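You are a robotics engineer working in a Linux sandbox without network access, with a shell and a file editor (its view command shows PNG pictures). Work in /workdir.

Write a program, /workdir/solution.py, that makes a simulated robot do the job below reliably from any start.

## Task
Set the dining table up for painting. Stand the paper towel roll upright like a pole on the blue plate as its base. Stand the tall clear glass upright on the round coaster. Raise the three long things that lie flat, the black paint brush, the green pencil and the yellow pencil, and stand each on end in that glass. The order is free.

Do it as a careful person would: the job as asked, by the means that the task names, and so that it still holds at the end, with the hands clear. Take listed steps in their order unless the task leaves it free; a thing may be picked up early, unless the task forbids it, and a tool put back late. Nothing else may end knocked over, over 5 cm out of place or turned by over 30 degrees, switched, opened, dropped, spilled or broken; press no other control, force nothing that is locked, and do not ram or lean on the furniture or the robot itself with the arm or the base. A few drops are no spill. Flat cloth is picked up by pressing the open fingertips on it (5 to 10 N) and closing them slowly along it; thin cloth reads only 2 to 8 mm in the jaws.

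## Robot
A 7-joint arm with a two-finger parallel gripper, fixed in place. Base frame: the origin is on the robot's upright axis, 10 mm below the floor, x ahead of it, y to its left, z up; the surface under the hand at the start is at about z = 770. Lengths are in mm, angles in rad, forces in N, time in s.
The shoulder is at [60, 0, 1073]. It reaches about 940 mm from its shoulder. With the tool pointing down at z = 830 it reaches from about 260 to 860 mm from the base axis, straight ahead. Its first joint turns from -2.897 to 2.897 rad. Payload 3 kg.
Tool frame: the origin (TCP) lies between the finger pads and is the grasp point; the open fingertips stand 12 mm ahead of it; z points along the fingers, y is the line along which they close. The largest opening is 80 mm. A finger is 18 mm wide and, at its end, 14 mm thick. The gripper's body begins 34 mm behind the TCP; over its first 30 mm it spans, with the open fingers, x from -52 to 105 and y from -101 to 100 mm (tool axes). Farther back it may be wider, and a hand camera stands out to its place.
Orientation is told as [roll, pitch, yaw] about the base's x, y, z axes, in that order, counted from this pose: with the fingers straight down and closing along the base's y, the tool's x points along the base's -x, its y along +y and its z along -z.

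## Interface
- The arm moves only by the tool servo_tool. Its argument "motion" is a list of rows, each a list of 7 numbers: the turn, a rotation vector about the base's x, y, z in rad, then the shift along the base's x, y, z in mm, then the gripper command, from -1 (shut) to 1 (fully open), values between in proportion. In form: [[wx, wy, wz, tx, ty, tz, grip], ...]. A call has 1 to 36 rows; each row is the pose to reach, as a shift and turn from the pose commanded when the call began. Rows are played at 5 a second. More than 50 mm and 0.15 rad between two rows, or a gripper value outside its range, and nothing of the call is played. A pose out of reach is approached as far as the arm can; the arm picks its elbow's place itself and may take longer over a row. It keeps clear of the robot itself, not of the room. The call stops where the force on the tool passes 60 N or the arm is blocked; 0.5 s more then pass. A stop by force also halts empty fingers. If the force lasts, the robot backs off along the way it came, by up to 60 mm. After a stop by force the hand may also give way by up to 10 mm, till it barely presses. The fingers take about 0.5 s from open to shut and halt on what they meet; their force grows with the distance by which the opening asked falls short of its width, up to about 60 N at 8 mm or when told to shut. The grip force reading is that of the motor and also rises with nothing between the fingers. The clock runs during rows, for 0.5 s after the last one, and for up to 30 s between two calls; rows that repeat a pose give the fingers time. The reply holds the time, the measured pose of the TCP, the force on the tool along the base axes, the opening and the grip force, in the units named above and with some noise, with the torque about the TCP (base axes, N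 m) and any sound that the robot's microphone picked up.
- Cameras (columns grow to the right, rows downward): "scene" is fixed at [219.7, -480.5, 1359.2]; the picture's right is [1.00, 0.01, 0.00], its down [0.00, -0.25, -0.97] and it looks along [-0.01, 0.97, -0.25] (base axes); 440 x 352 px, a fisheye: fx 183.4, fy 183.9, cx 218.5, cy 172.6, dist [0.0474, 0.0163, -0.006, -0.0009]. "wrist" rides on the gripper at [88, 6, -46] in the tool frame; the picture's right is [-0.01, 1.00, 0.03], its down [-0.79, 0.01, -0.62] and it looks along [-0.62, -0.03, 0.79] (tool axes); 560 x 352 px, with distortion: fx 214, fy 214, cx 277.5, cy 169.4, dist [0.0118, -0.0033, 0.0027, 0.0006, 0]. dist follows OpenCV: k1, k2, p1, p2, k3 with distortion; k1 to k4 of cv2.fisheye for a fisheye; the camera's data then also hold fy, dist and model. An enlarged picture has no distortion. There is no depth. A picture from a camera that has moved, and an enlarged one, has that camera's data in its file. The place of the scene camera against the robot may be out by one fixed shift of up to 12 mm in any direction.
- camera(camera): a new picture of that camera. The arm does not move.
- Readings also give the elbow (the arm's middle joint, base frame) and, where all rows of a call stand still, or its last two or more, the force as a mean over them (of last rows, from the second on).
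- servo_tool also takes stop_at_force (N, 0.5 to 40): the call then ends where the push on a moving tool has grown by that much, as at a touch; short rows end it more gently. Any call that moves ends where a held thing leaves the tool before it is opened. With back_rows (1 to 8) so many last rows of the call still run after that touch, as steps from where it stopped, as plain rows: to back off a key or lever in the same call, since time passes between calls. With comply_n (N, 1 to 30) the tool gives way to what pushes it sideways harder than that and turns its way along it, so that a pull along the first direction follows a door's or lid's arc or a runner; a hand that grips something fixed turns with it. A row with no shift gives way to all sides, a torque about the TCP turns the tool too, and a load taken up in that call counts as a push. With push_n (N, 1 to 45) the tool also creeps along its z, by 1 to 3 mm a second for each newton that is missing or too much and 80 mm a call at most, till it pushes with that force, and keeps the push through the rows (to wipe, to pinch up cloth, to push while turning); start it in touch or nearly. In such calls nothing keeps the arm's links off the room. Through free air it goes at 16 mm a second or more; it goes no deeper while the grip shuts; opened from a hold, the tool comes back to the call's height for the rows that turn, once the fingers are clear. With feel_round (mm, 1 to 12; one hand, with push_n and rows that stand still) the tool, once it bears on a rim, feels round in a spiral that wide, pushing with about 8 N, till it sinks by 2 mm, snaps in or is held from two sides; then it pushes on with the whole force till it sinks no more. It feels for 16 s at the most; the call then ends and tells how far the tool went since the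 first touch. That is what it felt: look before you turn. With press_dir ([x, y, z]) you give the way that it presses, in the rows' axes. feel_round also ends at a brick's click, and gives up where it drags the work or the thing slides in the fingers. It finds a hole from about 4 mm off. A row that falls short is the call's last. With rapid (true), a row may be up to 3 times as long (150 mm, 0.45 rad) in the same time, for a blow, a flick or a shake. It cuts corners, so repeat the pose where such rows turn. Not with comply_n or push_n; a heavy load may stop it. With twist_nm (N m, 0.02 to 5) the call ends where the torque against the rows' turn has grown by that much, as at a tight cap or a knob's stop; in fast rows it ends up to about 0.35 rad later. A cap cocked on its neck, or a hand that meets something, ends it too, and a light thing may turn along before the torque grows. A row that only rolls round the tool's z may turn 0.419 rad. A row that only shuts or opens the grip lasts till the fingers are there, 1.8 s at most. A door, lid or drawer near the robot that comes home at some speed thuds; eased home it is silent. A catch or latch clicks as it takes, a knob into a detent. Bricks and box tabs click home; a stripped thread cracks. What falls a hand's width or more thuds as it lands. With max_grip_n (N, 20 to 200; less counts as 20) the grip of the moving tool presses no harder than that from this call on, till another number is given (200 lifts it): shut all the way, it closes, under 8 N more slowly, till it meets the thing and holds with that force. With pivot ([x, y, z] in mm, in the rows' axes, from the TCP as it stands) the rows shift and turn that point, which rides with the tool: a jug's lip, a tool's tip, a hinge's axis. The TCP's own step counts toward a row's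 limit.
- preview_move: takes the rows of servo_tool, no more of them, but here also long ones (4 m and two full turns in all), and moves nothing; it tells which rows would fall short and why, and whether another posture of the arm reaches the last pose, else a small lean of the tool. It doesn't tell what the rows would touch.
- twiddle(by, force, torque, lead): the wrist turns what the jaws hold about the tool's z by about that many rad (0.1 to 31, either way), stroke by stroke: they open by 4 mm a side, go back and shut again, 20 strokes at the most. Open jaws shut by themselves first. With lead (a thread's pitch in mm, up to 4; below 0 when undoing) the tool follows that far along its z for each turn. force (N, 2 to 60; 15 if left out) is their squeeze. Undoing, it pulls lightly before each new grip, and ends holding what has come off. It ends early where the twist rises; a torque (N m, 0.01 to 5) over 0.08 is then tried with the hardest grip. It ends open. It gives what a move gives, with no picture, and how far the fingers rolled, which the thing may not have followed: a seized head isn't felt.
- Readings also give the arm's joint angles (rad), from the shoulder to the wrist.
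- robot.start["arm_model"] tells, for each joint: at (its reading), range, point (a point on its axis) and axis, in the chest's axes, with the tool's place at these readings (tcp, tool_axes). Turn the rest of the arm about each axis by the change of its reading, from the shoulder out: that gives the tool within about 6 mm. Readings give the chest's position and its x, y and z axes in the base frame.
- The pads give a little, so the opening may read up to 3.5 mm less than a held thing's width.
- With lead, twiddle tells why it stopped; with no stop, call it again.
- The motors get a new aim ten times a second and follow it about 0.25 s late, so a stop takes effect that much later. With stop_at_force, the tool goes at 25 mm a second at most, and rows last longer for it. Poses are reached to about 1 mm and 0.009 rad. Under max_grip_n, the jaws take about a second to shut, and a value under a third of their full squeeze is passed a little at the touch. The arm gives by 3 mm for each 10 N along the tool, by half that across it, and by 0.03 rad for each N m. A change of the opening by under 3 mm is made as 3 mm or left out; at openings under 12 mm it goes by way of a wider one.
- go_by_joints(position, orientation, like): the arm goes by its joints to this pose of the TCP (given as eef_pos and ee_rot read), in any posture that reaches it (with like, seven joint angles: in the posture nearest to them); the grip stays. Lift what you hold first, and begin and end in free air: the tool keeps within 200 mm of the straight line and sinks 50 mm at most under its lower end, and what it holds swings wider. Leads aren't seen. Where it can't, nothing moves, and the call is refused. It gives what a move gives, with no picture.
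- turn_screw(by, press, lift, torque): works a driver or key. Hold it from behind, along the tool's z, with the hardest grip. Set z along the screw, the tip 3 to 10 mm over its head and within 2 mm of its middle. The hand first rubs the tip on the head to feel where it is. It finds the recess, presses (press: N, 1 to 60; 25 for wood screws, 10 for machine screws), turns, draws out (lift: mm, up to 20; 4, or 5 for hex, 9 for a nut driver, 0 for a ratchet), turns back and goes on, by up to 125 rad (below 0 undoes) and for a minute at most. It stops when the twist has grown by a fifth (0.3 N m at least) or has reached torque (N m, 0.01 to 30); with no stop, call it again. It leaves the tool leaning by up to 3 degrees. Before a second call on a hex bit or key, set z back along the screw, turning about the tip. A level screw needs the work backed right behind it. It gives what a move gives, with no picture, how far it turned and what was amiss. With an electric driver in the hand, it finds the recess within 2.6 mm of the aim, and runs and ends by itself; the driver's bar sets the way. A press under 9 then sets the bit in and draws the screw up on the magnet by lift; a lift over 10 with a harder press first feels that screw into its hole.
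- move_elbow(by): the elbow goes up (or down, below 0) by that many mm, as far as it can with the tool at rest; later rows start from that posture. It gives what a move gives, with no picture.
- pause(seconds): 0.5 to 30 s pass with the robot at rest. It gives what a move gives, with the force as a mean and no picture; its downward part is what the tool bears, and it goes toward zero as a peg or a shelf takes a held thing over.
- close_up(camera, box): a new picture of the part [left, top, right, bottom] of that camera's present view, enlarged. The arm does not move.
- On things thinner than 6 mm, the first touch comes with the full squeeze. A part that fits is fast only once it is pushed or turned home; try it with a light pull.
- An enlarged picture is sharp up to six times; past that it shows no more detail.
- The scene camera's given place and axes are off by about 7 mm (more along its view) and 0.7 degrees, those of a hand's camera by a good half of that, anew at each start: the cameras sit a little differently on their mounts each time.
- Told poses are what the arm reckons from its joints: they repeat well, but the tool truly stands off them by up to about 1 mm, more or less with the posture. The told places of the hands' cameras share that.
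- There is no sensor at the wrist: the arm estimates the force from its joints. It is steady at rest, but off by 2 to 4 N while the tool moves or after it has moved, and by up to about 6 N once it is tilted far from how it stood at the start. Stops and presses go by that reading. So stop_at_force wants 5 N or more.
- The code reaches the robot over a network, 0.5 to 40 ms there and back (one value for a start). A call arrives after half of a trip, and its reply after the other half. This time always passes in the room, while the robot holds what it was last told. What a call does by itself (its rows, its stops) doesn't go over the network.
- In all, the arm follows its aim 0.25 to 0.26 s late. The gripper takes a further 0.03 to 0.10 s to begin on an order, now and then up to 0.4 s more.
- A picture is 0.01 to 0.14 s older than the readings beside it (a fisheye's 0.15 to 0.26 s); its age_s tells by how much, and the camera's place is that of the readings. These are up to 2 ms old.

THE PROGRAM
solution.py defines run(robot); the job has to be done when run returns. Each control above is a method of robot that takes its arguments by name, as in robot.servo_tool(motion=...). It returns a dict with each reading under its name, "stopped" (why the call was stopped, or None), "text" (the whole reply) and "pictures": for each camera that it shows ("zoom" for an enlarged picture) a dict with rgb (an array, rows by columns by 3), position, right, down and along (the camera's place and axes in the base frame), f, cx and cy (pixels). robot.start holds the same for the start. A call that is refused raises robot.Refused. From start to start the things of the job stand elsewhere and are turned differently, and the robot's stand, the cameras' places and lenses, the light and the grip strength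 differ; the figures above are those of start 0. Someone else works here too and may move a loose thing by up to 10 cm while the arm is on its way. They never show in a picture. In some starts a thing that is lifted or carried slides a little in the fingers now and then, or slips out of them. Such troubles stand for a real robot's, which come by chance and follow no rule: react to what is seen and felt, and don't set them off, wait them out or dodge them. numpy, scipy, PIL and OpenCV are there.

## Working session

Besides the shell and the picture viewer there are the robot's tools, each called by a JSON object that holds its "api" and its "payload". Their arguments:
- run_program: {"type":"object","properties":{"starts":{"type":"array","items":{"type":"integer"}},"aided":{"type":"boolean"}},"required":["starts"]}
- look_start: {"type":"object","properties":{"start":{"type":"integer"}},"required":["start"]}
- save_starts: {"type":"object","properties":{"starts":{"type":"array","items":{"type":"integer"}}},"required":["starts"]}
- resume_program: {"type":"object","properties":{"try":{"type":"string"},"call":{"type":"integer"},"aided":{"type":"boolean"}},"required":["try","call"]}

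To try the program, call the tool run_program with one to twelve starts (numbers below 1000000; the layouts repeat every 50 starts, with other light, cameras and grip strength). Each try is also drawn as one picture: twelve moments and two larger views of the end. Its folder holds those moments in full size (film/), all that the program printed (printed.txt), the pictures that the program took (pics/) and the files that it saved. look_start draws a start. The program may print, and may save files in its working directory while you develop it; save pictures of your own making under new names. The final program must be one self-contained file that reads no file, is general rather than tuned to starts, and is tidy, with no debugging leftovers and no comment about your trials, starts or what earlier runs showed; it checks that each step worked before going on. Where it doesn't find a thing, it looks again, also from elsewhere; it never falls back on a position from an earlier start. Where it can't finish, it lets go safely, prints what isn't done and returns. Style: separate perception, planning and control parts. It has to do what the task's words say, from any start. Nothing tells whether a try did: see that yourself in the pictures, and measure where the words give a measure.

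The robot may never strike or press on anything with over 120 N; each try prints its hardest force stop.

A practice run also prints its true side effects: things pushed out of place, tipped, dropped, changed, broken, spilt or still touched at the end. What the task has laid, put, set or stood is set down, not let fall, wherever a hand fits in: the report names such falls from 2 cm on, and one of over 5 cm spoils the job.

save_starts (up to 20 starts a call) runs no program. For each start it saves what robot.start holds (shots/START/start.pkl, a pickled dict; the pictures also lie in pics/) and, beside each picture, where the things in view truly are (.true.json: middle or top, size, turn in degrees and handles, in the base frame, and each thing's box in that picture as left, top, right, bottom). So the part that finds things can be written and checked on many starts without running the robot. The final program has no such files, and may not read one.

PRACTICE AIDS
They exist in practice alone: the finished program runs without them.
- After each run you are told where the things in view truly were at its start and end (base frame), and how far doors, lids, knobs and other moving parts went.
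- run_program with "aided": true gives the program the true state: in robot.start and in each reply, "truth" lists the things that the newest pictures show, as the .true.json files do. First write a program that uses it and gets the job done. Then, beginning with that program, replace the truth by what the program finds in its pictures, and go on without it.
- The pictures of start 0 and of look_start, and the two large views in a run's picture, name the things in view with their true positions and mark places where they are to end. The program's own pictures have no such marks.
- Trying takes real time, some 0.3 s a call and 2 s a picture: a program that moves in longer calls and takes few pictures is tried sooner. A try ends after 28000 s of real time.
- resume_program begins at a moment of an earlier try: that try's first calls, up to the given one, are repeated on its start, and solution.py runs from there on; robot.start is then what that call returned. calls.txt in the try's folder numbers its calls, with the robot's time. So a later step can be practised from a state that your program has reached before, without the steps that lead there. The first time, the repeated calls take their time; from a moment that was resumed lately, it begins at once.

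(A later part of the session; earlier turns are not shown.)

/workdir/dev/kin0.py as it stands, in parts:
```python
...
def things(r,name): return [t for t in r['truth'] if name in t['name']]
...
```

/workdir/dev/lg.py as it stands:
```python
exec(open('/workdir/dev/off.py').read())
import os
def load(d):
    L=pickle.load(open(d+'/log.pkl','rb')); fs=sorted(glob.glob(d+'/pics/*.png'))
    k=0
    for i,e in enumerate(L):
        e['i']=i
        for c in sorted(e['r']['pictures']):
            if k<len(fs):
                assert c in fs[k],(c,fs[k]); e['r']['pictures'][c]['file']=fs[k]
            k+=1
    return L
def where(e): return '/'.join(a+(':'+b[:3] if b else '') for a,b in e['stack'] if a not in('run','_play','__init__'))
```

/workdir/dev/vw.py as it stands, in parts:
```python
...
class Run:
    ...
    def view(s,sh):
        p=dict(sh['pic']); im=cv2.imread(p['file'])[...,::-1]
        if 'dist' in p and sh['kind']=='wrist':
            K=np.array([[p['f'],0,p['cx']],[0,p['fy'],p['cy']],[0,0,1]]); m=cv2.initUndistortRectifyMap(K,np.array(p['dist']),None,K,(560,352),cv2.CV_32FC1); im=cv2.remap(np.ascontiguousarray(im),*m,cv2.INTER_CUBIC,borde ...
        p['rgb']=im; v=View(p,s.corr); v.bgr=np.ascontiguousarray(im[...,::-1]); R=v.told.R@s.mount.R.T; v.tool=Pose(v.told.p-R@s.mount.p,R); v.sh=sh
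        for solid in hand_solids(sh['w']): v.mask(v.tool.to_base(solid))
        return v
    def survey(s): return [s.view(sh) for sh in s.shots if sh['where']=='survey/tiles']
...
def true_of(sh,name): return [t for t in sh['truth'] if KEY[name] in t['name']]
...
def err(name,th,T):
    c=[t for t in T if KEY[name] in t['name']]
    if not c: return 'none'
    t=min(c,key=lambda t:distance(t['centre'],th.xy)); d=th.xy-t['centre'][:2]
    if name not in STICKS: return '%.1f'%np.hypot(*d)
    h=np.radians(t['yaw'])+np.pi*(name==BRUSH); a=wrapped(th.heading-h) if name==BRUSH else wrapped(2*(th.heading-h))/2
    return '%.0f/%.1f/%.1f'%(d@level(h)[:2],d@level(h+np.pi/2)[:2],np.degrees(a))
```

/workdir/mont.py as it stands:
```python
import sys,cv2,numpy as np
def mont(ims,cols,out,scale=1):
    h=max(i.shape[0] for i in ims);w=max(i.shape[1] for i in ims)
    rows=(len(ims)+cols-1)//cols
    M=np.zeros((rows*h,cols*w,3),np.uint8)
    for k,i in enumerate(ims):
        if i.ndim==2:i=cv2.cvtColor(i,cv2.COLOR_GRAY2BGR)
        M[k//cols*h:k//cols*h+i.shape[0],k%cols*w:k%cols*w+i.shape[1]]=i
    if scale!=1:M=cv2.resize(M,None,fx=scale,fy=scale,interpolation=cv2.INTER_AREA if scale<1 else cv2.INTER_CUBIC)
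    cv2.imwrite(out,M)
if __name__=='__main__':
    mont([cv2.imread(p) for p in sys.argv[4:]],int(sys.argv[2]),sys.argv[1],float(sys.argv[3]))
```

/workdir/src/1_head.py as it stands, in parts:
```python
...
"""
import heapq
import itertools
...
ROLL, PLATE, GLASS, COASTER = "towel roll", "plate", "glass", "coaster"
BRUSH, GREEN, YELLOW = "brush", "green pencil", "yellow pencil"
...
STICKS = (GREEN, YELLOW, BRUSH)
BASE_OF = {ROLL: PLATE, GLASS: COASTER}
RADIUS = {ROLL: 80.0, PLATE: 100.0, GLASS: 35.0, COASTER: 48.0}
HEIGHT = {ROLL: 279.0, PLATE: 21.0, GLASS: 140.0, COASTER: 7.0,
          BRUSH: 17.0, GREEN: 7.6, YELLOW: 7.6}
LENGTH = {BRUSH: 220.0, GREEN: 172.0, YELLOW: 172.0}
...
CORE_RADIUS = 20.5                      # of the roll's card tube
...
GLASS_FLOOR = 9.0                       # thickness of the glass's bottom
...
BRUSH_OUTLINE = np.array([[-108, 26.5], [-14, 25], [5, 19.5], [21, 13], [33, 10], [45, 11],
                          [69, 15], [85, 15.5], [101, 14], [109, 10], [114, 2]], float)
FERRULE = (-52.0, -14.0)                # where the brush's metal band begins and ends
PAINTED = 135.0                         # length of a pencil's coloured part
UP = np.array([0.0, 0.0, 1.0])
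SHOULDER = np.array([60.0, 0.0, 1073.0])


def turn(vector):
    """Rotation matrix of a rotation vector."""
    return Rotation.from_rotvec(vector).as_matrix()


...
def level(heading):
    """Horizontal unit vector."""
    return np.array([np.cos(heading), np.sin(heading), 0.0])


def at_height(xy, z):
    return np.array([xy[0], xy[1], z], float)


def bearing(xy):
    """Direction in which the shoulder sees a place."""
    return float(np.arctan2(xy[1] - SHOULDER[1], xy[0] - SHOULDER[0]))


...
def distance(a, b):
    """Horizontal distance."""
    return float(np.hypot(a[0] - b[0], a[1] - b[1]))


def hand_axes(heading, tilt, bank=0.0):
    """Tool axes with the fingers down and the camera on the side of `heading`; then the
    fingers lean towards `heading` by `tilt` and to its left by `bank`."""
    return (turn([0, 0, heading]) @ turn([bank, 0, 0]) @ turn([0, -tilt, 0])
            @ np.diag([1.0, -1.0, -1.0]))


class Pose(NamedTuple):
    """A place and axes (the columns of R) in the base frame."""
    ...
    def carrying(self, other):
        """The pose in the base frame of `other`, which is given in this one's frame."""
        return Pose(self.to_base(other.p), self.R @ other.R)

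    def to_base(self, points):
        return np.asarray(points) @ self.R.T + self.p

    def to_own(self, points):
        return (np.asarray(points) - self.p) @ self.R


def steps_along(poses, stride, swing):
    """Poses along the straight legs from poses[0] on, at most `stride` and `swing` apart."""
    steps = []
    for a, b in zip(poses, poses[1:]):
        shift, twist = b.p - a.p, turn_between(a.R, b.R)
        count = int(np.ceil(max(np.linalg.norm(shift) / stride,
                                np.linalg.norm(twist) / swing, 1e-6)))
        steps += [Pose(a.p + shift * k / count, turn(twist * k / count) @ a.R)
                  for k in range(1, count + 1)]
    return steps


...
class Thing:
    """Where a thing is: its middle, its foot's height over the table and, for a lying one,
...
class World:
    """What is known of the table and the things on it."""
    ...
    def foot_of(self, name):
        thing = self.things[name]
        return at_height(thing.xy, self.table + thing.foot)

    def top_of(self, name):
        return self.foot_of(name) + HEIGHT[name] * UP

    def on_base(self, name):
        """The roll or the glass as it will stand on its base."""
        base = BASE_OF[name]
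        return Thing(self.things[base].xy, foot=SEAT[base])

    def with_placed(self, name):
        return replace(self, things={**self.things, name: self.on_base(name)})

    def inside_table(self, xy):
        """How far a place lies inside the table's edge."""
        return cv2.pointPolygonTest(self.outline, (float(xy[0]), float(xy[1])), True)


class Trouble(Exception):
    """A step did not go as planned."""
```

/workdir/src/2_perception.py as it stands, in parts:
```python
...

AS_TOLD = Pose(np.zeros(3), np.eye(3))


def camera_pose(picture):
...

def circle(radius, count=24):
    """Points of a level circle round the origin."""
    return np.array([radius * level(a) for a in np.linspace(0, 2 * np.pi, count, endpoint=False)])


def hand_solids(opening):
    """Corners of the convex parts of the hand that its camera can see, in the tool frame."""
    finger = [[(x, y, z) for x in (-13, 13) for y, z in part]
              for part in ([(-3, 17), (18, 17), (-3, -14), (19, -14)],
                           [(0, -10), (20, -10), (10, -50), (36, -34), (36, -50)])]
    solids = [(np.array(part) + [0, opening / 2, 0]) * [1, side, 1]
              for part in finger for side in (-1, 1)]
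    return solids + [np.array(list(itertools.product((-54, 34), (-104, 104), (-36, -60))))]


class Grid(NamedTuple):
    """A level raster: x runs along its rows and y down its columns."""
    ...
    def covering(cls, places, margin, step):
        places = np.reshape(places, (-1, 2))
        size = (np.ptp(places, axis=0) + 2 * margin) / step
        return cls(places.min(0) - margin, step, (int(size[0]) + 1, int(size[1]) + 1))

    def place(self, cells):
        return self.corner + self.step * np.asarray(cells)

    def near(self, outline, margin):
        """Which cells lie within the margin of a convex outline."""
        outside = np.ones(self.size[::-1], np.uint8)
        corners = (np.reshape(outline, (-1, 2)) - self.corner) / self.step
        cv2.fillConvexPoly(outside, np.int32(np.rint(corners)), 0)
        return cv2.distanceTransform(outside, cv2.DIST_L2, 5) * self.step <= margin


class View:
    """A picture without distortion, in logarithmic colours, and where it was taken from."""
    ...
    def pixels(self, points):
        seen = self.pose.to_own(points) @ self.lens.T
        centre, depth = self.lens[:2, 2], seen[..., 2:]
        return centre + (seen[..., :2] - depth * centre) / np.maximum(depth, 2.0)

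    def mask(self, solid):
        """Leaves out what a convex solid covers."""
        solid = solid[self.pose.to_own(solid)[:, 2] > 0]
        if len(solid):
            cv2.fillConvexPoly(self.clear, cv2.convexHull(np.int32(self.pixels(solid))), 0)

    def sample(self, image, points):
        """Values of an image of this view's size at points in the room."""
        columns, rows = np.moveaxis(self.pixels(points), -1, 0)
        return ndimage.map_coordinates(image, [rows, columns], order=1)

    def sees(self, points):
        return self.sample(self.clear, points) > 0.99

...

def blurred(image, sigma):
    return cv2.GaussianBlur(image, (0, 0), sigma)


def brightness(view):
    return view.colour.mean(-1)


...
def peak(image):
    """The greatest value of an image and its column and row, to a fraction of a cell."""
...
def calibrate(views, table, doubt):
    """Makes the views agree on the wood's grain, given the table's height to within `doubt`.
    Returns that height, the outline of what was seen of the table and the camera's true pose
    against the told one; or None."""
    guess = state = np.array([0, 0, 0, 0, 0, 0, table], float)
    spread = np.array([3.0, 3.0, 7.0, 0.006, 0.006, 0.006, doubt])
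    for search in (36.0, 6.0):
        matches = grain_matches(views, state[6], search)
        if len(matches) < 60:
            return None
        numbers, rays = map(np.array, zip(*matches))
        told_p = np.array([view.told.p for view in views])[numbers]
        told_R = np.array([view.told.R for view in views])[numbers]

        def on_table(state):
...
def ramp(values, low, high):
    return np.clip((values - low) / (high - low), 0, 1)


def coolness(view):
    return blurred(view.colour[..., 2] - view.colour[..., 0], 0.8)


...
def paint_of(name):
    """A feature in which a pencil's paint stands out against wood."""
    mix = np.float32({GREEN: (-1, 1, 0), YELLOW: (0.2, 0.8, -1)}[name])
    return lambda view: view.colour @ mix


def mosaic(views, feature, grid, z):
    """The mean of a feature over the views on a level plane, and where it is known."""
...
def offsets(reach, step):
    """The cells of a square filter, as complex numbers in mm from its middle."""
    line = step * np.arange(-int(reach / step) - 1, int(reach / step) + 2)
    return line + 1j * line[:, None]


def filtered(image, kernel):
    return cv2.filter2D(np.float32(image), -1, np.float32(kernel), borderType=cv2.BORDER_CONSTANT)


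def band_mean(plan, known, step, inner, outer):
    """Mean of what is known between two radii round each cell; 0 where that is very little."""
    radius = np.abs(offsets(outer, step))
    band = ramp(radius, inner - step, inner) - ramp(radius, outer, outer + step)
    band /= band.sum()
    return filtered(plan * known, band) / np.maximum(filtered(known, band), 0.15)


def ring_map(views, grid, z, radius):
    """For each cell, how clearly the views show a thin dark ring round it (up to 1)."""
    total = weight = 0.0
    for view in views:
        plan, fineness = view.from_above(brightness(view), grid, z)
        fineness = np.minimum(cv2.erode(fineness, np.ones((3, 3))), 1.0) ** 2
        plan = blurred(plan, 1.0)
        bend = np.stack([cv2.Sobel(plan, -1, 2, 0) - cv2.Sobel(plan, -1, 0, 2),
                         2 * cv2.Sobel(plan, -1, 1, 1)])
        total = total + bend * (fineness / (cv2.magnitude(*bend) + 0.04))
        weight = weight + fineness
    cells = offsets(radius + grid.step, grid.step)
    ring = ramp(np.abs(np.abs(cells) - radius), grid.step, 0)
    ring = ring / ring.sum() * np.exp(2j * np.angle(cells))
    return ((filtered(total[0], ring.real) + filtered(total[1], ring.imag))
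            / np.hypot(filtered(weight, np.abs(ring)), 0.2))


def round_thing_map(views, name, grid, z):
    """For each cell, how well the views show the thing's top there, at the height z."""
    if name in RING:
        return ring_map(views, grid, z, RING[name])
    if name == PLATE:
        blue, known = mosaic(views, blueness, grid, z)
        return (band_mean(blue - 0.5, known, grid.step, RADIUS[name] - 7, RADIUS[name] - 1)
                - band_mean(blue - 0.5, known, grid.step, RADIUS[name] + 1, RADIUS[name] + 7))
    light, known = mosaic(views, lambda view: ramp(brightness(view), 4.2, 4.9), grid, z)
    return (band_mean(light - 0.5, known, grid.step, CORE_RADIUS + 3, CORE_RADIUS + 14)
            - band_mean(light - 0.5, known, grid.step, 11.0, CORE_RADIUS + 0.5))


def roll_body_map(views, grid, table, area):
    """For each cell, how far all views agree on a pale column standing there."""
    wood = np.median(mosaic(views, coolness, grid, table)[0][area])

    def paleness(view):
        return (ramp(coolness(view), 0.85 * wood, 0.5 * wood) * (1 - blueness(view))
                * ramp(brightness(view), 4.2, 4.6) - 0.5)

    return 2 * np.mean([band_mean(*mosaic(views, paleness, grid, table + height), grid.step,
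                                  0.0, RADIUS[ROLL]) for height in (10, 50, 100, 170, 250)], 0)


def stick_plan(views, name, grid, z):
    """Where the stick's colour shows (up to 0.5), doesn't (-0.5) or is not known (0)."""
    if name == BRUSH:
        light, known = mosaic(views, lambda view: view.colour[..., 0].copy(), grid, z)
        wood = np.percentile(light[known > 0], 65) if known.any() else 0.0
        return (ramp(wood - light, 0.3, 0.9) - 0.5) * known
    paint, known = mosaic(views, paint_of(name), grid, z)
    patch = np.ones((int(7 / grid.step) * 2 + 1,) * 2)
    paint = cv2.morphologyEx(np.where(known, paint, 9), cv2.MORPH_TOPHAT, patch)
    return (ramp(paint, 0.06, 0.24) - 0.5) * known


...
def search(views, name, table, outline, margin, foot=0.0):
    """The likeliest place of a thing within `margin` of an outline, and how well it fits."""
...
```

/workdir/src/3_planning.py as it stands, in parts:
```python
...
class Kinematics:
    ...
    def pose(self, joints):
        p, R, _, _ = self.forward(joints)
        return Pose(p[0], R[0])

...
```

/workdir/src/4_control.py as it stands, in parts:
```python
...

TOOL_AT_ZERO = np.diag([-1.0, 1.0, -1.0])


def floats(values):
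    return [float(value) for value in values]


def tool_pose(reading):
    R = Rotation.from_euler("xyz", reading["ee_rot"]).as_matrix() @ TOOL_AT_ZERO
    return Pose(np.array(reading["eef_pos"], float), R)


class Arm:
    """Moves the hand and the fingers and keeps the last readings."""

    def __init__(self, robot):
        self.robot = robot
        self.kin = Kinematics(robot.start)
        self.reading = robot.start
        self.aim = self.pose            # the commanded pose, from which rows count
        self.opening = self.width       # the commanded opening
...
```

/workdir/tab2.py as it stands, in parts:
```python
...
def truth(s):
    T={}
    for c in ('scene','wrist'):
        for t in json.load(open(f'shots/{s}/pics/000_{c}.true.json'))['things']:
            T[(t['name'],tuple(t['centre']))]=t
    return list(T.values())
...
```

```bash
cd /workdir && cat > dev/t_local.py <<'E'
exec(open('/workdir/dev/vw.py').read())
import collections
out=collections.defaultdict(list)
def column(foot,r,h): return np.vstack([foot+circle(r),foot+circle(r)+h*UP])
for d in sorted(glob.glob('runs/013_*'))+['runs/011_start36']:
    if d.endswith('t10'): continue
    r=Run(d)
    for label,w,k,n in (('plate','column:tow/locate:pla/shot',1,PLATE),('plate-held','column:tow/shot',-2,PLATE),('plate-after','column:tow/shot',-1,PLATE),('roll','column:tow/locate:tow/shot',1,ROLL),('roll-hover','column:tow/shot',0,ROLL),('roll-held','column:tow/shot',1,ROLL),
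        ('coa','column:gla/locate:coa/shot',1,COASTER),('coa-held','column:gla/shot',2,COASTER),('coa-after','column:gla/shot',-1,COASTER),('coa-under','column:gla/locate:gla/shot',-1,COASTER),('gla','column:gla/locate:gla/shot',1,GLASS),('gla-hover','column:gla/shot',0,GLASS),('gla-held','column:gla/shot',2,GLASS),
        ('gla-2p','stick:bru/locate:gla/shot',1,GLASS),('gla-full','stick:bru/locate:gla/shot',-1,GLASS),
        *[(k+x,f'stick:{k}/{f}:{k}/shot',i,n) for k,n in (('gre',GREEN),('yel',YELLOW),('bru',BRUSH)) for x,f,i in (('','locate',-1),('-hover','grab',-2),('-held','grab',-1))]):
        if len(sys.argv)>1 and not any(label.startswith(a) for a in sys.argv[1:]): continue
        sh=[s for s in r.shots if s['where']==w][k]; v=r.view(sh); T=true_of(sh,n)
        if not T: out[label].append('-'); continue
        t=min(T,key=lambda t:distance(t['centre'],v.pose.p)); c=np.array(t['centre']); foot=t['foot_top_z'][0]-r.table if n in BASE_OF else 0
        if n!=ROLL:
            for u in true_of(sh,ROLL): v.mask(column(np.array(u['centre'])-139.5*UP,83,279))
        f,th=search([v],n,r.z,c[None,:2]+5,130,foot); s='%.2f %s'%(f,err(n,th,T))
        if '-' not in label:
            h=level(np.radians(t['yaw']))*LENGTH.get(n,0)/2; R=RADIUS.get(n,30 if n==BRUSH else 6)+3
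            v.mask(np.vstack([column(at_height(c+e*h,r.z),R,HEIGHT[n]) for e in (-1,1)])); s+=' (%.2f)'%search([v],n,r.z,c[None,:2],250)[0]
        out[label].append(s)
for k in out: print(k,' | '.join(out[k]))
E
export OMP_NUM_THREADS=1 OPENBLAS_NUM_THREADS=1; time python3 dev/t_local.py
```

```text
plate 0.91 1.4 (0.50) | 0.96 1.2 (0.50) | 0.91 0.7 (0.50) | 0.94 1.0 (0.50) | 0.89 0.4 (0.50) | 0.94 1.3 (0.50) | 0.94 1.1 (0.50) | 0.97 3.2 (0.50) | 0.96 0.9 (0.50) | 0.90 1.1 (0.50)
plate-held 0.45 31.4 | 0.97 1.4 | 0.89 1.0 | 0.97 1.8 | 0.98 1.9 | 0.46 88.5 | 0.45 56.6 | 0.96 0.8 | 0.97 2.0 | 0.46 65.7
plate-after 0.46 8.8 | 0.95 1.8 | 0.95 2.9 | 0.92 1.4 | 0.96 3.1 | 0.45 31.7 | 0.47 68.7 | 0.93 2.7 | 0.95 3.0 | 0.46 97.4
roll 0.73 1.6 (0.50) | 0.75 0.7 (0.50) | 0.75 0.5 (0.64) | 0.74 0.7 (0.50) | 0.73 0.7 (0.51) | 0.77 1.6 (0.50) | 0.74 0.6 (0.50) | 0.74 0.6 (0.50) | 0.74 0.9 (0.50) | 0.73 0.8 (0.50)
roll-hover 0.87 4.1 | 0.84 0.9 | 0.83 2.7 | 0.84 1.5 | 0.83 2.7 | 0.88 1.9 | 0.87 2.9 | 0.83 1.9 | 0.86 1.5 | 0.84 4.0
roll-held 0.73 100.1 | 0.74 9.7 | 0.65 12.5 | 0.74 49.7 | 0.62 11.3 | 0.85 12.0 | 0.73 60.6 | 0.72 5.4 | 0.70 26.5 | 0.57 63.2
coa 0.75 2.1 (0.27) | 0.66 0.7 (0.28) | 0.69 1.9 (0.30) | 0.81 1.3 (0.31) | 0.76 0.3 (0.26) | 0.85 1.0 (0.42) | 0.74 1.4 (0.32) | 0.77 0.5 (0.31) | 0.79 0.7 (0.41) | 0.66 0.7 (0.23)
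coa-held 0.45 2.5 | 0.41 1.0 | 0.38 8.8 | 0.72 0.7 | 0.45 0.4 | 0.44 0.6 | 0.33 1.1 | 0.40 123.4 | 0.30 0.8 | 0.41 0.6
coa-after 0.26 2.6 | 0.27 1.0 | 0.26 7.8 | 0.40 119.0 | 0.27 7.3 | 0.31 1.1 | 0.25 72.9 | 0.26 8.0 | 0.25 1.0 | 0.24 42.7
coa-under 0.30 119.1 | 0.26 95.0 | 0.26 116.8 | 0.31 47.6 | 0.25 90.6 | 0.27 119.6 | 0.26 7.5 | 0.33 89.6 | 0.26 3.3 | 0.24 9.3
gla 0.87 2.3 (0.29) | 0.94 0.6 (0.59) | 0.95 0.8 (0.36) | 0.92 0.5 (0.31) | 0.87 1.0 (0.28) | 0.91 1.5 (0.33) | 0.91 0.6 (0.30) | 0.92 0.5 (0.28) | 0.93 0.7 (0.34) | 0.94 0.0 (0.42)
gla-hover 0.92 1.4 | 0.91 1.2 | 0.91 0.2 | 0.90 0.4 | 0.93 0.4 | 0.93 1.1 | 0.91 1.1 | 0.90 0.6 | 0.86 0.7 | 0.93 0.3
gla-held 0.76 1.5 | 0.67 0.4 | 0.70 1.1 | 0.89 0.4 | 0.61 0.7 | 0.65 1.2 | 0.65 0.3 | 0.77 0.7 | 0.70 1.2 | 0.73 0.4
gla-2p 0.83 2.3 | 0.87 0.6 | 0.89 1.4 | 0.85 0.9 | 0.84 0.7 | 0.85 0.9 | 0.84 0.5 | 0.67 0.7 | 0.85 0.6 | 0.83 0.9
gla-full 0.74 2.2 | 0.68 1.1 | 0.62 0.9 | 0.79 0.1 | 0.78 0.5 | 0.86 0.3 | 0.79 0.2 | 0.80 0.6 | 0.77 0.5 | 0.81 0.8
gre 0.87 3/-0.5/0.1 (0.26) | 0.89 6/0.1/0.1 (0.26) | 0.82 5/0.2/-0.5 (0.26) | 0.88 3/0.2/0.3 (0.26) | 0.87 3/0.7/0.2 (0.26) | 0.90 4/-2.0/-0.1 (0.26) | 0.86 5/0.5/0.1 (0.26) | 0.88 4/0.3/0.1 (0.38) | 0.91 6/-0.7/-0.4 (0.26) | 0.86 5/-0.5/0.1 (0.25)
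gre-hover 0.77 -1/-0.6/0.1 | 0.83 8/0.4/0.1 | 0.79 0/-0.4/-0.5 | 0.56 -12/-0.1/0.2 | 0.68 -11/0.2/0.4 | 0.70 -3/-1.7/-0.1 | 0.72 -12/0.2/0.2 | 0.76 -9/0.3/0.1 | 0.63 9/-0.0/-0.5 | 0.85 7/-0.5/0.1
gre-held 0.51 -34/-0.2/-0.4 | 0.43 -20/0.5/0.3 | 0.43 19/-0.3/-0.1 | 0.31 -52/0.1/-0.1 | 0.36 -41/0.1/0.3 | 0.42 -22/-1.2/-0.1 | 0.36 -15/0.3/-0.4 | 0.47 -26/0.5/-0.4 | 0.38 41/0.4/0.0 | 0.48 30/-0.4/0.4
yel 0.93 5/1.0/0.7 (0.42) | 0.92 7/-0.3/0.3 (0.26) | 0.70 5/-0.1/1.4 (0.26) | 0.89 7/1.3/-0.4 (0.26) | 0.90 5/0.9/0.2 (0.41) | 0.82 8/1.0/-0.2 (0.37) | 0.68 7/-0.5/0.3 (0.36) | 0.87 8/0.9/0.4 (0.33) | 0.57 5/1.3/-1.2 (0.35) | 0.88 7/0.0/-0.0 (0.44)
yel-hover 0.83 8/1.2/0.7 | 0.85 7/-0.2/0.3 | 0.80 4/-1.0/-0.1 | 0.66 9/0.8/-0.5 | 0.73 21/0.3/0.2 | 0.70 1/0.1/-0.4 | 0.66 4/-0.5/-0.1 | 0.73 17/0.1/0.4 | 0.59 2/0.4/0.7 | 0.82 8/0.4/-0.3
yel-held 0.44 34/1.2/0.2 | 0.45 -5/0.1/0.2 | 0.45 19/-0.9/0.3 | 0.34 -18/0.9/-0.1 | 0.37 39/0.3/0.1 | 0.41 -29/0.3/-0.6 | 0.31 33/-0.3/0.0 | 0.45 30/-0.1/0.2 | 0.36 -26/-0.1/0.2 | 0.47 31/-0.4/-0.2
bru 0.74 1/-0.8/0.1 (0.25) | 0.85 -1/-0.4/-0.1 (0.35) | 0.80 0/-0.8/0.5 (0.25) | 0.89 -2/0.4/0.3 (0.28) | 0.82 0/-0.5/0.0 (0.20) | 0.76 -2/-0.4/-0.6 (0.27) | 0.81 0/0.3/-0.1 (0.34) | 0.72 -1/-0.5/0.3 (0.24) | 0.88 -1/-0.3/0.3 (0.24) | 0.88 -1/-1.0/0.1 (0.21)
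bru-hover 0.59 -1/-0.3/0.1 | 0.53 -3/-0.2/-0.1 | 0.59 1/-0.2/0.4 | 0.60 -2/-0.2/0.3 | 0.48 -4/0.3/-0.1 | 0.59 -3/0.5/-0.9 | 0.67 -0/0.0/-0.1 | 0.60 -4/-0.1/0.3 | 0.50 -3/-0.5/0.4 | 0.57 -4/-0.6/0.2
bru-held 0.35 -1/-0.0/-0.8 | 0.27 3/-77.9/-64.7 | 0.24 3/-0.5/-0.1 | 0.29 -0/-0.7/-0.1 | 0.30 -9/-0.6/-0.5 | 0.30 -2/0.4/-0.4 | 0.36 0/-0.2/0.6 | 0.32 -7/0.6/0.1 | 0.30 -0/-0.4/-0.0 | 0.32 -7/-0.1/-0.0
real	0m44.955s
user	0m44.224s
sys	0m0.458s
```

```bash
cd /workdir && cat > /tmp/m.py <<'E'
exec(open('/workdir/dev/vw.py').read())
ims=[]
for d in ('runs/013_start3','runs/013_start8','runs/013_start0'):
    r=Run(d)
    for w,k in (('stick:yel/shot',0),('stick:yel/shot',-1),('stick:bru/shot',0),('stick:bru/shot',-1)):
        ims.append(r.view([s for s in r.shots if s['where']==w][k]).bgr)
mont(ims,4,'v/a.png',0.7)
ims=[]
for d in sorted(glob.glob('runs/013_*'))+['runs/011_start36']:
    if d.endswith('t10'): continue
    r=Run(d); best=[]
    for sh in r.shots:
        if not sh['where'].startswith('stick:bru/locate:bru') and not sh['where'].startswith('stick:bru/grab'): continue
        for t in true_of(sh,GLASS):
            v=r.view(sh); c=np.array(t['centre'])
            if v.sees(np.array([c-60*UP,c,c+70*UP])).all(): best.append((v.lens[0,0]/v.pose.to_own(c)[2],v,c))
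    if best:
        s,v,c=max(best,key=lambda b:b[0]); u,w=v.pixels(c+15*UP); k=1.3/s; ims.append(cv2.warpAffine(v.bgr,np.array([[k,0,150-k*u],[0,k,150-k*w]]),(300,300),flags=cv2.INTER_CUBIC))
print(len(ims)); a=cv2.imread('v/a.png')
if ims: mont(ims[:5],5,'v/b.png'); mont([a,cv2.imread('v/b.png')],1,'v/a.png'); cv2.imwrite('v/a.png',cv2.imread('v/a.png')[:len(a)+300])
E
python3 /tmp/m.py
```

```text
3
```

View /workdir/v/a.png

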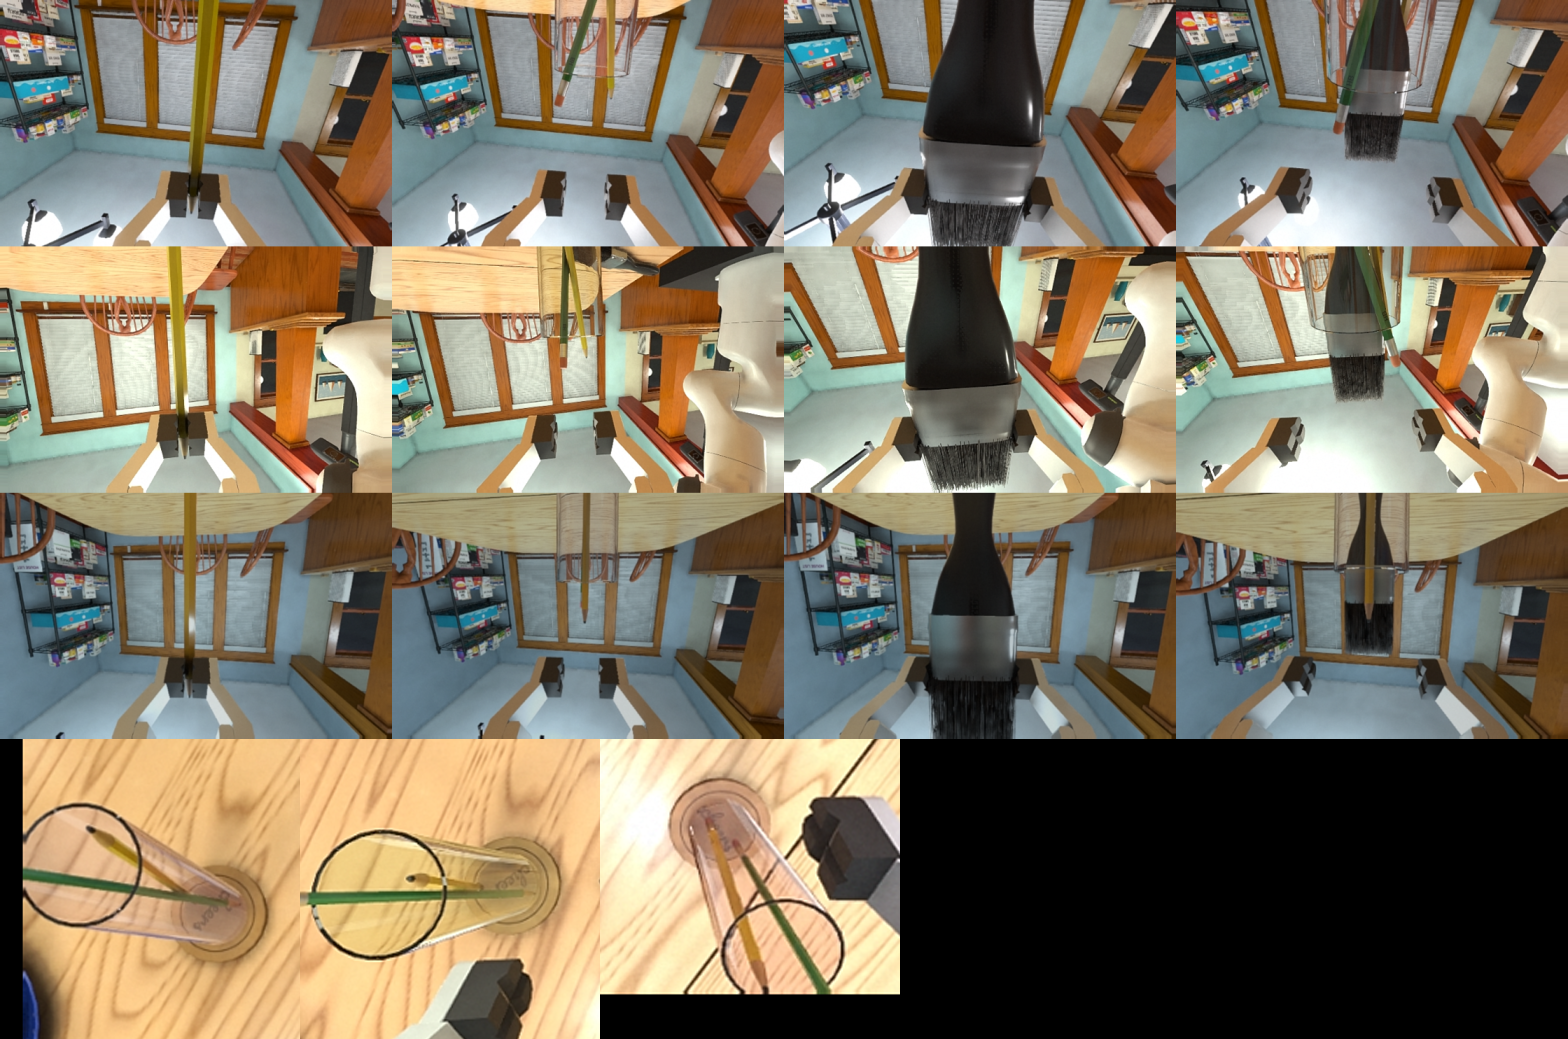

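```bash
cd /workdir && python3 - <<'E'
s=open('src/1_head.py').read()
s=s.replace('import heapq','import copy\nimport heapq')
s=s.replace('''def hand_axes(heading, tilt, bank=0.0):
    """Tool axes with the fingers down and the camera on the side of `heading`; then the
    fingers lean towards `heading` by `tilt` and to its left by `bank`."""
    return (turn([0, 0, heading]) @ turn([bank, 0, 0]) @ turn([0, -tilt, 0])
            @ np.diag([1.0, -1.0, -1.0]))
''','''def circle(radius, count=24):
    """Points of a level circle round the origin."""
    return np.array([radius * level(a) for a in np.linspace(0, 2 * np.pi, count, endpoint=False)])


def hand_axes(heading, tilt):
    """Tool axes with the fingers down and the camera on the side of `heading`; then the
    fingers lean towards `heading` by `tilt`."""
    return turn([0, 0, heading]) @ turn([0, -tilt, 0]) @ np.diag([1.0, -1.0, -1.0])
''')
s=s.replace('''SHOULDER = np.array([60.0, 0.0, 1073.0])
''','''SHOULDER = np.array([60.0, 0.0, 1073.0])
TOOL_AT_ZERO = np.diag([-1.0, 1.0, -1.0])
ROUGH_TABLE = 770.0
''')
s=s.replace('''def steps_along(''','''def tool_pose(reading):
    R = Rotation.from_euler("xyz", reading["ee_rot"]).as_matrix() @ TOOL_AT_ZERO
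    return Pose(np.array(reading["eef_pos"], float), R)


def steps_along(''')
s=s.replace('''    def with_placed(self, name):
        return replace(self, things={**self.things, name: self.on_base(name)})
''','''    def with_thing(self, name, thing):
        return replace(self, things={**self.things, name: thing})

    def with_placed(self, name):
        return self.with_thing(name, self.on_base(name))

    def solid_of(self, name, spare=3.0):
        """Points round a standing thing and what stands in it."""
        foot, ring = self.foot_of(name), circle(RADIUS[name] + spare)
        inside = [ends[1] + circle(15.0) for ends in self.standing.values() if name == GLASS]
        return foot + np.vstack([ring, ring + HEIGHT[name] * UP, *inside])
''')
s=s.replace('''(float(xy[0]), float(xy[1])), True)
''','''(float(xy[0]), float(xy[1])), True)

    def table_bearing(self):
        """Direction of the middle of the table's part that is in reach."""
        arc = SHOULDER + circle(600.0, 120)
        depth = np.array([self.inside_table(place) for place in arc])
        return bearing(arc[depth >= min(depth.max(), 0)].mean(0))
''')
open('src/1_head.py','w').write(s)

s=open('src/4_control.py').read()
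a=s.index('TOOL_AT_ZERO = '); b=s.index('def floats'); s=s[:a]+'\n'+s[b:]
a=s.index('def tool_pose'); b=s.index('class Arm'); s=s[:a]+s[b:]
open('src/4_control.py','w').write(s)

s=open('src/2_perception.py').read()
a=s.index('def circle('); b=s.index('def hand_solids'); s=s[:a]+s[b:]
a=s.index('    def mask(self'); b=s.index('    def sample(')
s=s[:a]+'''    def without(self, solids):
        """This view, leaving out what some convex solids cover."""
        view = copy.copy(self)
        view.clear = self.clear.copy()
        for solid in solids:
            ahead = solid[self.pose.to_own(solid)[:, 2] > 0]
            if len(ahead):
                cv2.fillConvexPoly(view.clear, cv2.convexHull(np.int32(self.pixels(ahead))), 0)
        return view

'''+s[b:]
s=s.replace('''def blurred(image''','''class Eyes:
    """Takes views with the hand's camera."""

    def __init__(self, robot):
        self.robot = robot
        self.whole = View(robot.start["pictures"]["wrist"])
        tool, camera = tool_pose(robot.start), self.whole.told
        self.mount = Pose(tool.to_own(camera.p), tool.R.T @ camera.R)
        self.correction = AS_TOLD
        self.size = np.array(self.whole.clear.shape[::-1])

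    def field(self, tool):
        """The camera's field of view at a pose of the tool."""
        view = copy.copy(self.whole)
        view.pose = tool.carrying(self.mount)
        return view

    def _close_up(self, low, high):
        reply = self.robot.close_up(camera="wrist", box=[int(edge) for edge in (*low, *high)])
        return View(reply["pictures"]["zoom"], self.correction)

    def quarters(self):
        """Four enlarged views that cover the whole field."""
        corners = np.array(list(itertools.product((0.0, 0.48), repeat=2)))
        return [self._close_up(low * self.size, (low + 0.52) * self.size) for low in corners]

    def aimed_at(self, tool, points):
        """An enlarged view of the points."""
        pixels = self.field(tool).pixels(points)
        low = np.clip(pixels.min(0), 0, self.size - 120)
        return self._close_up(low, np.clip(pixels.max(0), low + 120, self.size))


def blurred(image''')
s=s.replace('for search in (36.0, 6.0):','for search in (40.0, 14.0, 6.0):')
a=s.index('def band_mean('); b=s.index('def ring_map(')
s=s[:a]+'''def known_mean(plan, known, kernel, least):
    """Mean of what is known under a kernel round each cell; it fades where less than the
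    share `least` is known."""
    kernel = kernel / kernel.sum()
    return filtered(plan * known, kernel) / np.maximum(filtered(known, kernel), least)


def band_mean(plan, known, step, inner, outer):
    radius = np.abs(offsets(outer, step))
    band = ramp(radius, inner - step, inner) - ramp(radius, outer, outer + step)
    return known_mean(plan, known, band, 0.15)


def edge_map(plan, known, step, radius):
    """For each cell, how well a feature (0 to 1) ends at a circle round it (up to 1)."""
    inside = band_mean(2 * plan - 1, known, step, radius - 6, radius - 0.5)
    outside = band_mean(1 - 2 * plan, known, step, radius + 0.5, radius + 6)
    return np.sqrt(np.maximum(inside, 0) * np.maximum(outside, 0))


'''+s[b:]
a=s.index('    if name == PLATE:\n'); b=s.index('def roll_body_map')
s=s[:a]+'''    if name == PLATE:
        return edge_map(*mosaic(views, blueness, grid, z), grid.step, RADIUS[PLATE])
    dark, known = mosaic(views, lambda view: ramp(brightness(view), 4.8, 4.3), grid, z)
    paper = band_mean(1 - dark, known, grid.step, CORE_RADIUS + 6, RADIUS[ROLL] - 8)
    return edge_map(dark, known, grid.step, CORE_RADIUS) * ramp(paper, 0.6, 0.85)


'''+s[b:]
a=s.index('def stick_plan(')
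s=s[:a]+'''def painted(paint, width):
    """Where a paint feature stands out in stripes under `width` cells wide (0 to 1)."""
    patch = np.ones((int(width / 2) * 2 + 1,) * 2)
    return ramp(cv2.morphologyEx(paint, cv2.MORPH_TOPHAT, patch), 0.06, 0.24)


def blackness(view):
    red = view.colour[..., 0]
    return ramp(np.float32(np.percentile(red[::4, ::4], 70)) - red, 0.3, 0.9)


def stick_plan(views, name, grid, table):
    """Where a lying stick's colour shows (up to 1) or doesn't (-1), and where that is known."""
    z = table + 0.6 * HEIGHT[name]
    if name == BRUSH:
        plan, known = mosaic(views, blackness, grid, z)
    else:
        paint, known = mosaic(views, paint_of(name), grid, z)
        plan = painted(np.where(known, paint, 9), 15 / grid.step)
    return 2 * plan - 1, known


def stick_pattern(name, cells):
    """Weights of the places (along + 1j * across) at which the stick's colour should show,
    and of those round them at which it should not."""
    along, across = cells.real, np.abs(cells.imag)
    if name == BRUSH:
        ends = np.maximum(BRUSH_OUTLINE[0, 0] - along, along - BRUSH_OUTLINE[-1, 0])
        outside = np.maximum(across - np.interp(along, *BRUSH_OUTLINE.T), ends)
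        band = (FERRULE[0] < along) & (along < FERRULE[1])
        return (outside < 0) & ~band, ((outside > 0) | band) & (outside < 10)
    inside = (np.abs(along) < PAINTED / 2) & (across < 3)
    around = (np.abs(along) < PAINTED / 2 + 22) & (across < 9) & ~inside
    return inside, around * np.where(across < 3, 3.0, across > 4.5)


def fit_stick(views, name, table, guess):
    """How well a stick fits near a guess (up to 1), and its place."""
    grid = Grid.covering(guess.xy, LENGTH[name] / 2 + 40, 0.8)
    plan, known = stick_plan(views, name, grid, table)
    images = blurred(plan * known, 1.0), blurred(known, 1.0)
    cells = offsets(LENGTH[name] / 2 + 15, 1.3)
    pattern = np.array([part / part.sum() for part in stick_pattern(name, cells)])
    cells, pattern = cells[pattern.any(0)], pattern[:, pattern.any(0)]

    def misfit(change):
        places = cells * np.exp(1j * (guess.heading + change[2] / 60))
        u, v = guess.xy + change[:2] - grid.corner
        where = np.array([places.imag + v, places.real + u]) / grid.step
        shown, seen = (pattern @ ndimage.map_coordinates(image, where, order=1) for image in images)
        inside, around = shown / np.maximum(seen, 0.45)
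        return (around - inside) / 2

    best = optimize.minimize(misfit, np.zeros(3), method="Nelder-Mead", options={
        "initial_simplex": np.vstack([np.zeros(3), 3 * np.eye(3)]), "xatol": 0.05, "fatol": 1e-4})
    return -best.fun, Thing(guess.xy + best.x[:2], guess.heading + best.x[2] / 60)


def whole_pencil(views, table, paint):
    """The pencil whose painted part lies as `paint`: its middle is nearer to the eraser."""
    way = level(paint.heading)
    ends = (at_height(paint.xy, table + 4)
            + np.multiply.outer(np.outer([1, -1], PAINTED / 2 + np.arange(3, 20)), way))
    cool = sum(view.sample(coolness(view), ends).mean(1) * view.sees(ends).all() for view in views)
    return Thing(paint.xy + 4.5 * np.sign(cool[0] - cool[1]) * way[:2], paint.heading)


def search_stick(views, name, grid, table, area):
    plan, known = stick_plan(views, name, grid, table)
    cells = offsets(LENGTH[name] / 2 + 15, grid.step)
    found = []
    for heading in np.arange(72) * np.pi / (36 if name == BRUSH else 72):
        inside, around = stick_pattern(name, cells * np.exp(-1j * heading))
        fit, cell = peak(area * filtered(plan * known,
                                         inside / inside.sum() - around / around.sum()))
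        found.append((fit, Thing(grid.place(cell), heading)))
    fit, thing = fit_stick(views, name, table, best_of(found)[1])
    return fit, thing if name == BRUSH else whole_pencil(views, table, thing)


def best_of(found):
    return max(found, key=lambda pair: pair[0])


def screens(world, name):
    """The solids that may hide a thing or be taken for it."""
    tall = [ROLL] + [GLASS] * (name == COASTER or name in STICKS and bool(world.standing))
    return [world.solid_of(other) for other in tall if other in world.things and other != name]


def search(views, world, name, outline, margin, foot=0.0):
    """How well a thing fits at its likeliest place within `margin` of an outline, and that
    place."""
    views = [view.without(screens(world, name)) for view in views]
    wide = np.ptp(np.reshape(outline, (-1, 2)), axis=0).max() + 2 * margin > 600
    step = 2.0 if name in STICKS else 1.5 if wide else 1.0
    grid = Grid.covering(outline, margin + RADIUS.get(name, 110.0) + 15, step)
    area = grid.near(outline, margin)
    if name in STICKS:
        return search_stick(views, name, grid, world.table, area)
    fit, cell = peak(area * round_thing_map(views, name, grid, world.table + foot + HEIGHT[name]))
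    return fit, Thing(grid.place(cell), foot=foot)


def find_near(views, world, name, margin):
    """A thing within `margin` of where it was last known to be, or None."""
    last = world.things[name]
    fit, thing = search(views, world, name, last.xy, margin, last.foot)
    return thing if fit > GOOD_FIT else None


def find_with_height(views, world, name):
    """The roll or glass near its known place and how high it stands, from views taken at
    different places; or None."""
    fit, thing = best_of(search(views, world, name, world.things[name].xy, 45.0, foot)
                         for foot in np.arange(0.0, 29.0, 3.5))
    return thing if fit > GOOD_FIT else None


def find_on_table(views, world, name):
    """A thing anywhere on the table, or None.  The roll's place is only rough."""
    if name == ROLL:
        grid = Grid.covering(world.outline, 250.0, 6.0)
        area = grid.near(world.outline, 120.0) & grid.near(SHOULDER[:2], 1020.0)
        fit, cell = peak(area * roll_body_map(views, grid, world.table, area))
        thing = Thing(grid.place(cell))
    else:
        fit, thing = search(views, world, name, world.outline, 80.0)
    return thing if fit > GOOD_FIT else None


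def find_under_hand(view, world, name):
    """A stick that is only partly in view, if it still lies where it was; else None."""
    last = world.things[name]
    fit, thing = fit_stick([view.without(screens(world, name))], name, world.table, last)
    along, across, _ = turn([0, 0, -last.heading]) @ at_height(thing.xy - last.xy, 0)
    if (fit < 0.8 * GOOD_FIT or abs(along) > 16 or abs(across) > 6
            or abs(thing.heading - last.heading) > 0.08):
        return None
    return Thing(last.xy + across * level(last.heading + np.pi / 2)[:2], thing.heading)


def search_in_glass(views, world, name):
    """How well a stick fits standing in the glass, and its ends from the glass's foot."""
    foot = world.foot_of(GLASS)
    lows = np.vstack([circle(0, 1), circle(8, 6), circle(15, 12), circle(22, 18)])
    rims = np.vstack([circle(0, 1), circle(10, 12), circle(20, 24), circle(29.5, 48)])
    ways = rims - lows[:, None] + (HEIGHT[GLASS] - GLASS_FLOOR) * UP
    ways /= np.linalg.norm(ways, axis=-1, keepdims=True)
    lows = np.broadcast_to(lows[:, None] + GLASS_FLOOR * UP, ways.shape).reshape(-1, 3)
    ways = ways.reshape(-1, 3)
    coloured = np.r_[20:120:8, 172:216:4] if name == BRUSH else np.r_[26:150:6]
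    points = foot + lows[:, None] + coloured[:, None] * ways[:, None]
    shown = seen = 0.0
    for view in views:
        fineness = view.lens[0, 0] / view.pose.to_own(world.top_of(GLASS))[2]
        image = (blackness(view) if name == BRUSH
                 else painted(blurred(paint_of(name)(view), 0.8), 16 * fineness))
        shown = shown + view.sample(blurred(image, 1.5 * fineness) * view.clear, points).mean(1)
        seen = seen + view.sample(view.clear, points).mean(1)
    fits = shown / np.maximum(seen, 0.7 * len(views))
    best = np.argmax(fits)
    return fits[best], lows[best] + np.outer([0, LENGTH[name]], ways[best])


'''
s=s.replace("AS_TOLD = Pose(np.zeros(3), np.eye(3))\n","AS_TOLD = Pose(np.zeros(3), np.eye(3))\nGOOD_FIT = 0.48         # from this fit on (1 is perfect) a thing counts as found\n")
s=s.replace('''    return 2 * np.mean([band_mean(*mosaic(views, paleness, grid, table + height), grid.step,
                                  0.0, RADIUS[ROLL]) for height in (10, 50, 100, 170, 250)], 0)
''','''    layers = [mosaic(views, paleness, grid, table + height) for height in (5, 40, 90, 160, 250)]
    return (np.mean([band_mean(*layer, grid.step, 0.0, RADIUS[ROLL]) for layer in layers], 0) * 1.4
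            - band_mean(*layers[0], grid.step, RADIUS[ROLL] + 6, RADIUS[ROLL] + 30) * 0.6)
''')
open('src/2_perception.py','w').write(s)

s=open('dev/vw.py').read()
s=s.replace('''        for solid in hand_solids(sh['w']): v.mask(v.tool.to_base(solid))
        return v''','''        return v.without([v.tool.to_base(solid) for solid in hand_solids(sh['w'])])''')
open('dev/vw.py','w').write(s)
s=open('dev/t_local.py').read()
s=s.replace("v.mask(column(np.array(u['centre'])-139.5*UP,83,279))","v=v.without([column(np.array(u['centre'])-139.5*UP,83,279)])").replace("search([v],n,r.z,","search([v],World(r.z),n,").replace("v.mask(np.vstack([column(at_height(c+e*h,r.z),R,HEIGHT[n]) for e in (-1,1)]))","v=v.without([np.vstack([column(at_height(c+e*h,r.z),R,HEIGHT[n]) for e in (-1,1)])])")
s=s.replace("if len(sys.argv)>1 and not any(label.startswith(a) for a in sys.argv[1:])","if len(sys.argv)>1 and label not in sys.argv[1:]")
open('dev/t_local.py','w').write(s)
E
export OMP_NUM_THREADS=1 OPENBLAS_NUM_THREADS=1; python3 dev/t_local.py plate plate-held roll roll-hover gre gre-hover yel yel-hover bru bru-hover > /tmp/a &
cat > dev/t_survey.py <<'E'
exec(open('/workdir/dev/vw.py').read())
for d in sys.argv[1:]:
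    r=Run(d); V=r.survey(); T=truth(int(d.split('start')[1])%50); w=World(r.z,outline=r.outline)
    th=find_on_table(V,w,ROLL); g=Grid.covering(th.xy,130,6.); r.corr=AS_TOLD; z=calibrate(r.survey(),770.,15.)[0]
    print(d[9:],err(ROLL,th,T),'dz %.1f'%(z-r.table),end=' | ')
E
python3 dev/t_survey.py runs/012_start{12,27,34,42} runs/011_start36 runs/013_*; wait; cat /tmp/a
```

```text
start12 29.8 dz 3.3 | start27 3.4 dz 1.7 | plate 0.84 1.4 (0.00) | 0.89 1.1 (0.00) | 0.81 0.7 (0.00) | 0.86 1.0 (0.00) | 0.80 0.3 (0.00) | 0.87 1.3 (0.00) | 0.86 1.1 (0.00) | 0.91 3.2 (0.04) | 0.89 0.9 (0.00) | 0.81 1.0 (0.00)
plate-held 0.00 30.9 | 0.91 1.4 | 0.84 1.1 | 0.92 1.8 | 0.92 1.9 | 0.00 82.7 | 0.00 108.3 | 0.90 0.7 | 0.92 2.1 | 0.00 120.7
roll 0.72 1.6 (0.03) | 0.75 0.5 (0.16) | 0.74 0.6 (0.53) | 0.75 0.5 (0.32) | 0.73 0.5 (0.41) | 0.79 1.6 (0.31) | 0.74 0.6 (0.37) | 0.75 0.7 (0.04) | 0.74 0.7 (0.38) | 0.73 0.7 (0.27)
roll-hover 0.89 2.6 | 0.88 1.1 | 0.86 1.1 | 0.88 0.7 | 0.85 1.3 | 0.89 1.0 | 0.86 1.1 | 0.85 0.3 | 0.89 0.6 | 0.83 2.2
gre 0.87 -2/-0.5/0.1 (0.49) | 0.89 1/0.1/0.1 (0.50) | 0.82 1/0.2/-0.5 (0.50) | 0.88 -1/0.2/0.3 (0.50) | 0.87 -2/0.7/0.2 (0.50) | 0.89 -0/-2.0/-0.1 (0.49) | 0.86 1/0.5/0.1 (0.50) | 0.89 -0/0.3/0.1 (0.44) | 0.90 1/-0.6/-0.4 (0.50) | 0.86 1/-0.6/0.1 (0.50)
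gre-hover 0.88 -0/-0.6/0.1 | 0.88 7/0.4/0.1 | 0.80 4/-0.4/-0.6 | 0.89 -11/-0.1/0.2 | 0.91 -10/0.2/0.4 | 0.78 1/-1.7/-0.1 | 0.86 -9/0.2/0.2 | 0.85 0/0.3/0.2 | 0.93 8/-0.0/-0.5 | 0.88 6/-0.5/0.1
yel 0.93 1/1.0/0.7 (0.68) | 0.92 3/-0.3/0.3 (0.50) | 0.71 0/-0.2/1.3 (0.50) | 0.89 3/1.3/-0.5 (0.50) | 0.90 1/0.9/0.2 (0.61) | 0.82 4/1.1/-0.2 (0.42) | 0.69 2/-0.5/0.2 (0.65) | 0.87 3/0.9/0.4 (0.44) | 0.56 0/1.4/-1.4 (0.46) | 0.87 2/0.0/-0.0 (0.69)
yel-hover 0.90 7/1.3/0.7 | 0.89 6/-0.2/0.3 | 0.82 5/-1.1/-0.1 | 0.92 8/0.8/-0.4 | 0.91 19/0.3/0.3 | 0.82 4/0.0/-0.4 | 0.87 4/-0.5/-0.1 | 0.76 9/0.1/0.5 | 0.80 3/0.3/0.5 | 0.85 7/0.4/-0.3
bru 0.74 1/-0.8/0.1 (0.54) | 0.85 -1/-0.4/-0.1 (0.46) | 0.80 0/-0.8/0.5 (0.50) | 0.89 -2/0.4/0.3 (0.56) | 0.82 -0/-0.5/0.0 (0.43) | 0.76 -2/-0.4/-0.6 (0.61) | 0.80 0/0.3/-0.1 (0.46) | 0.72 -1/-0.5/0.2 (0.49) | 0.87 -1/-0.2/0.3 (0.52) | 0.87 -1/-1.1/0.2 (0.46)
bru-hover 0.66 -1/-0.3/0.1 | 0.64 -2/-0.2/-0.0 | 0.65 1/-0.2/0.4 | 0.73 -1/-0.2/0.3 | 0.66 -3/0.4/-0.1 | 0.64 -3/0.5/-0.9 | 0.74 -0/0.1/-0.1 | 0.80 -4/-0.1/0.3 | 0.66 -3/-0.5/0.4 | 0.73 -4/-0.6/0.2/workdir/src/2_perception.py:44: RuntimeWarning: overflow encountered in multiply
  return cv2.distanceTransform(outside, cv2.DIST_L2, 5) * self.step <= margin
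numpy/_core/fromnumeric.py:3860: RuntimeWarning: Mean of empty slice.
  return _methods._mean(a, axis=axis, dtype=dtype,
numpy/_core/_methods.py:144: RuntimeWarning: invalid value encountered in divide
  ret = ret.dtype.type(ret / rcount)
Traceback (most recent call last):
  File "/workdir/dev/t_survey.py", line 4, in <module>
    th=find_on_table(V,w,ROLL); g=Grid.covering(th.xy,130,6.); r.corr=AS_TOLD; z=calibrate(r.survey(),770.,15.)[0]
                                                ^^^^^
AttributeError: 'NoneType' object has no attribute 'xy'
```

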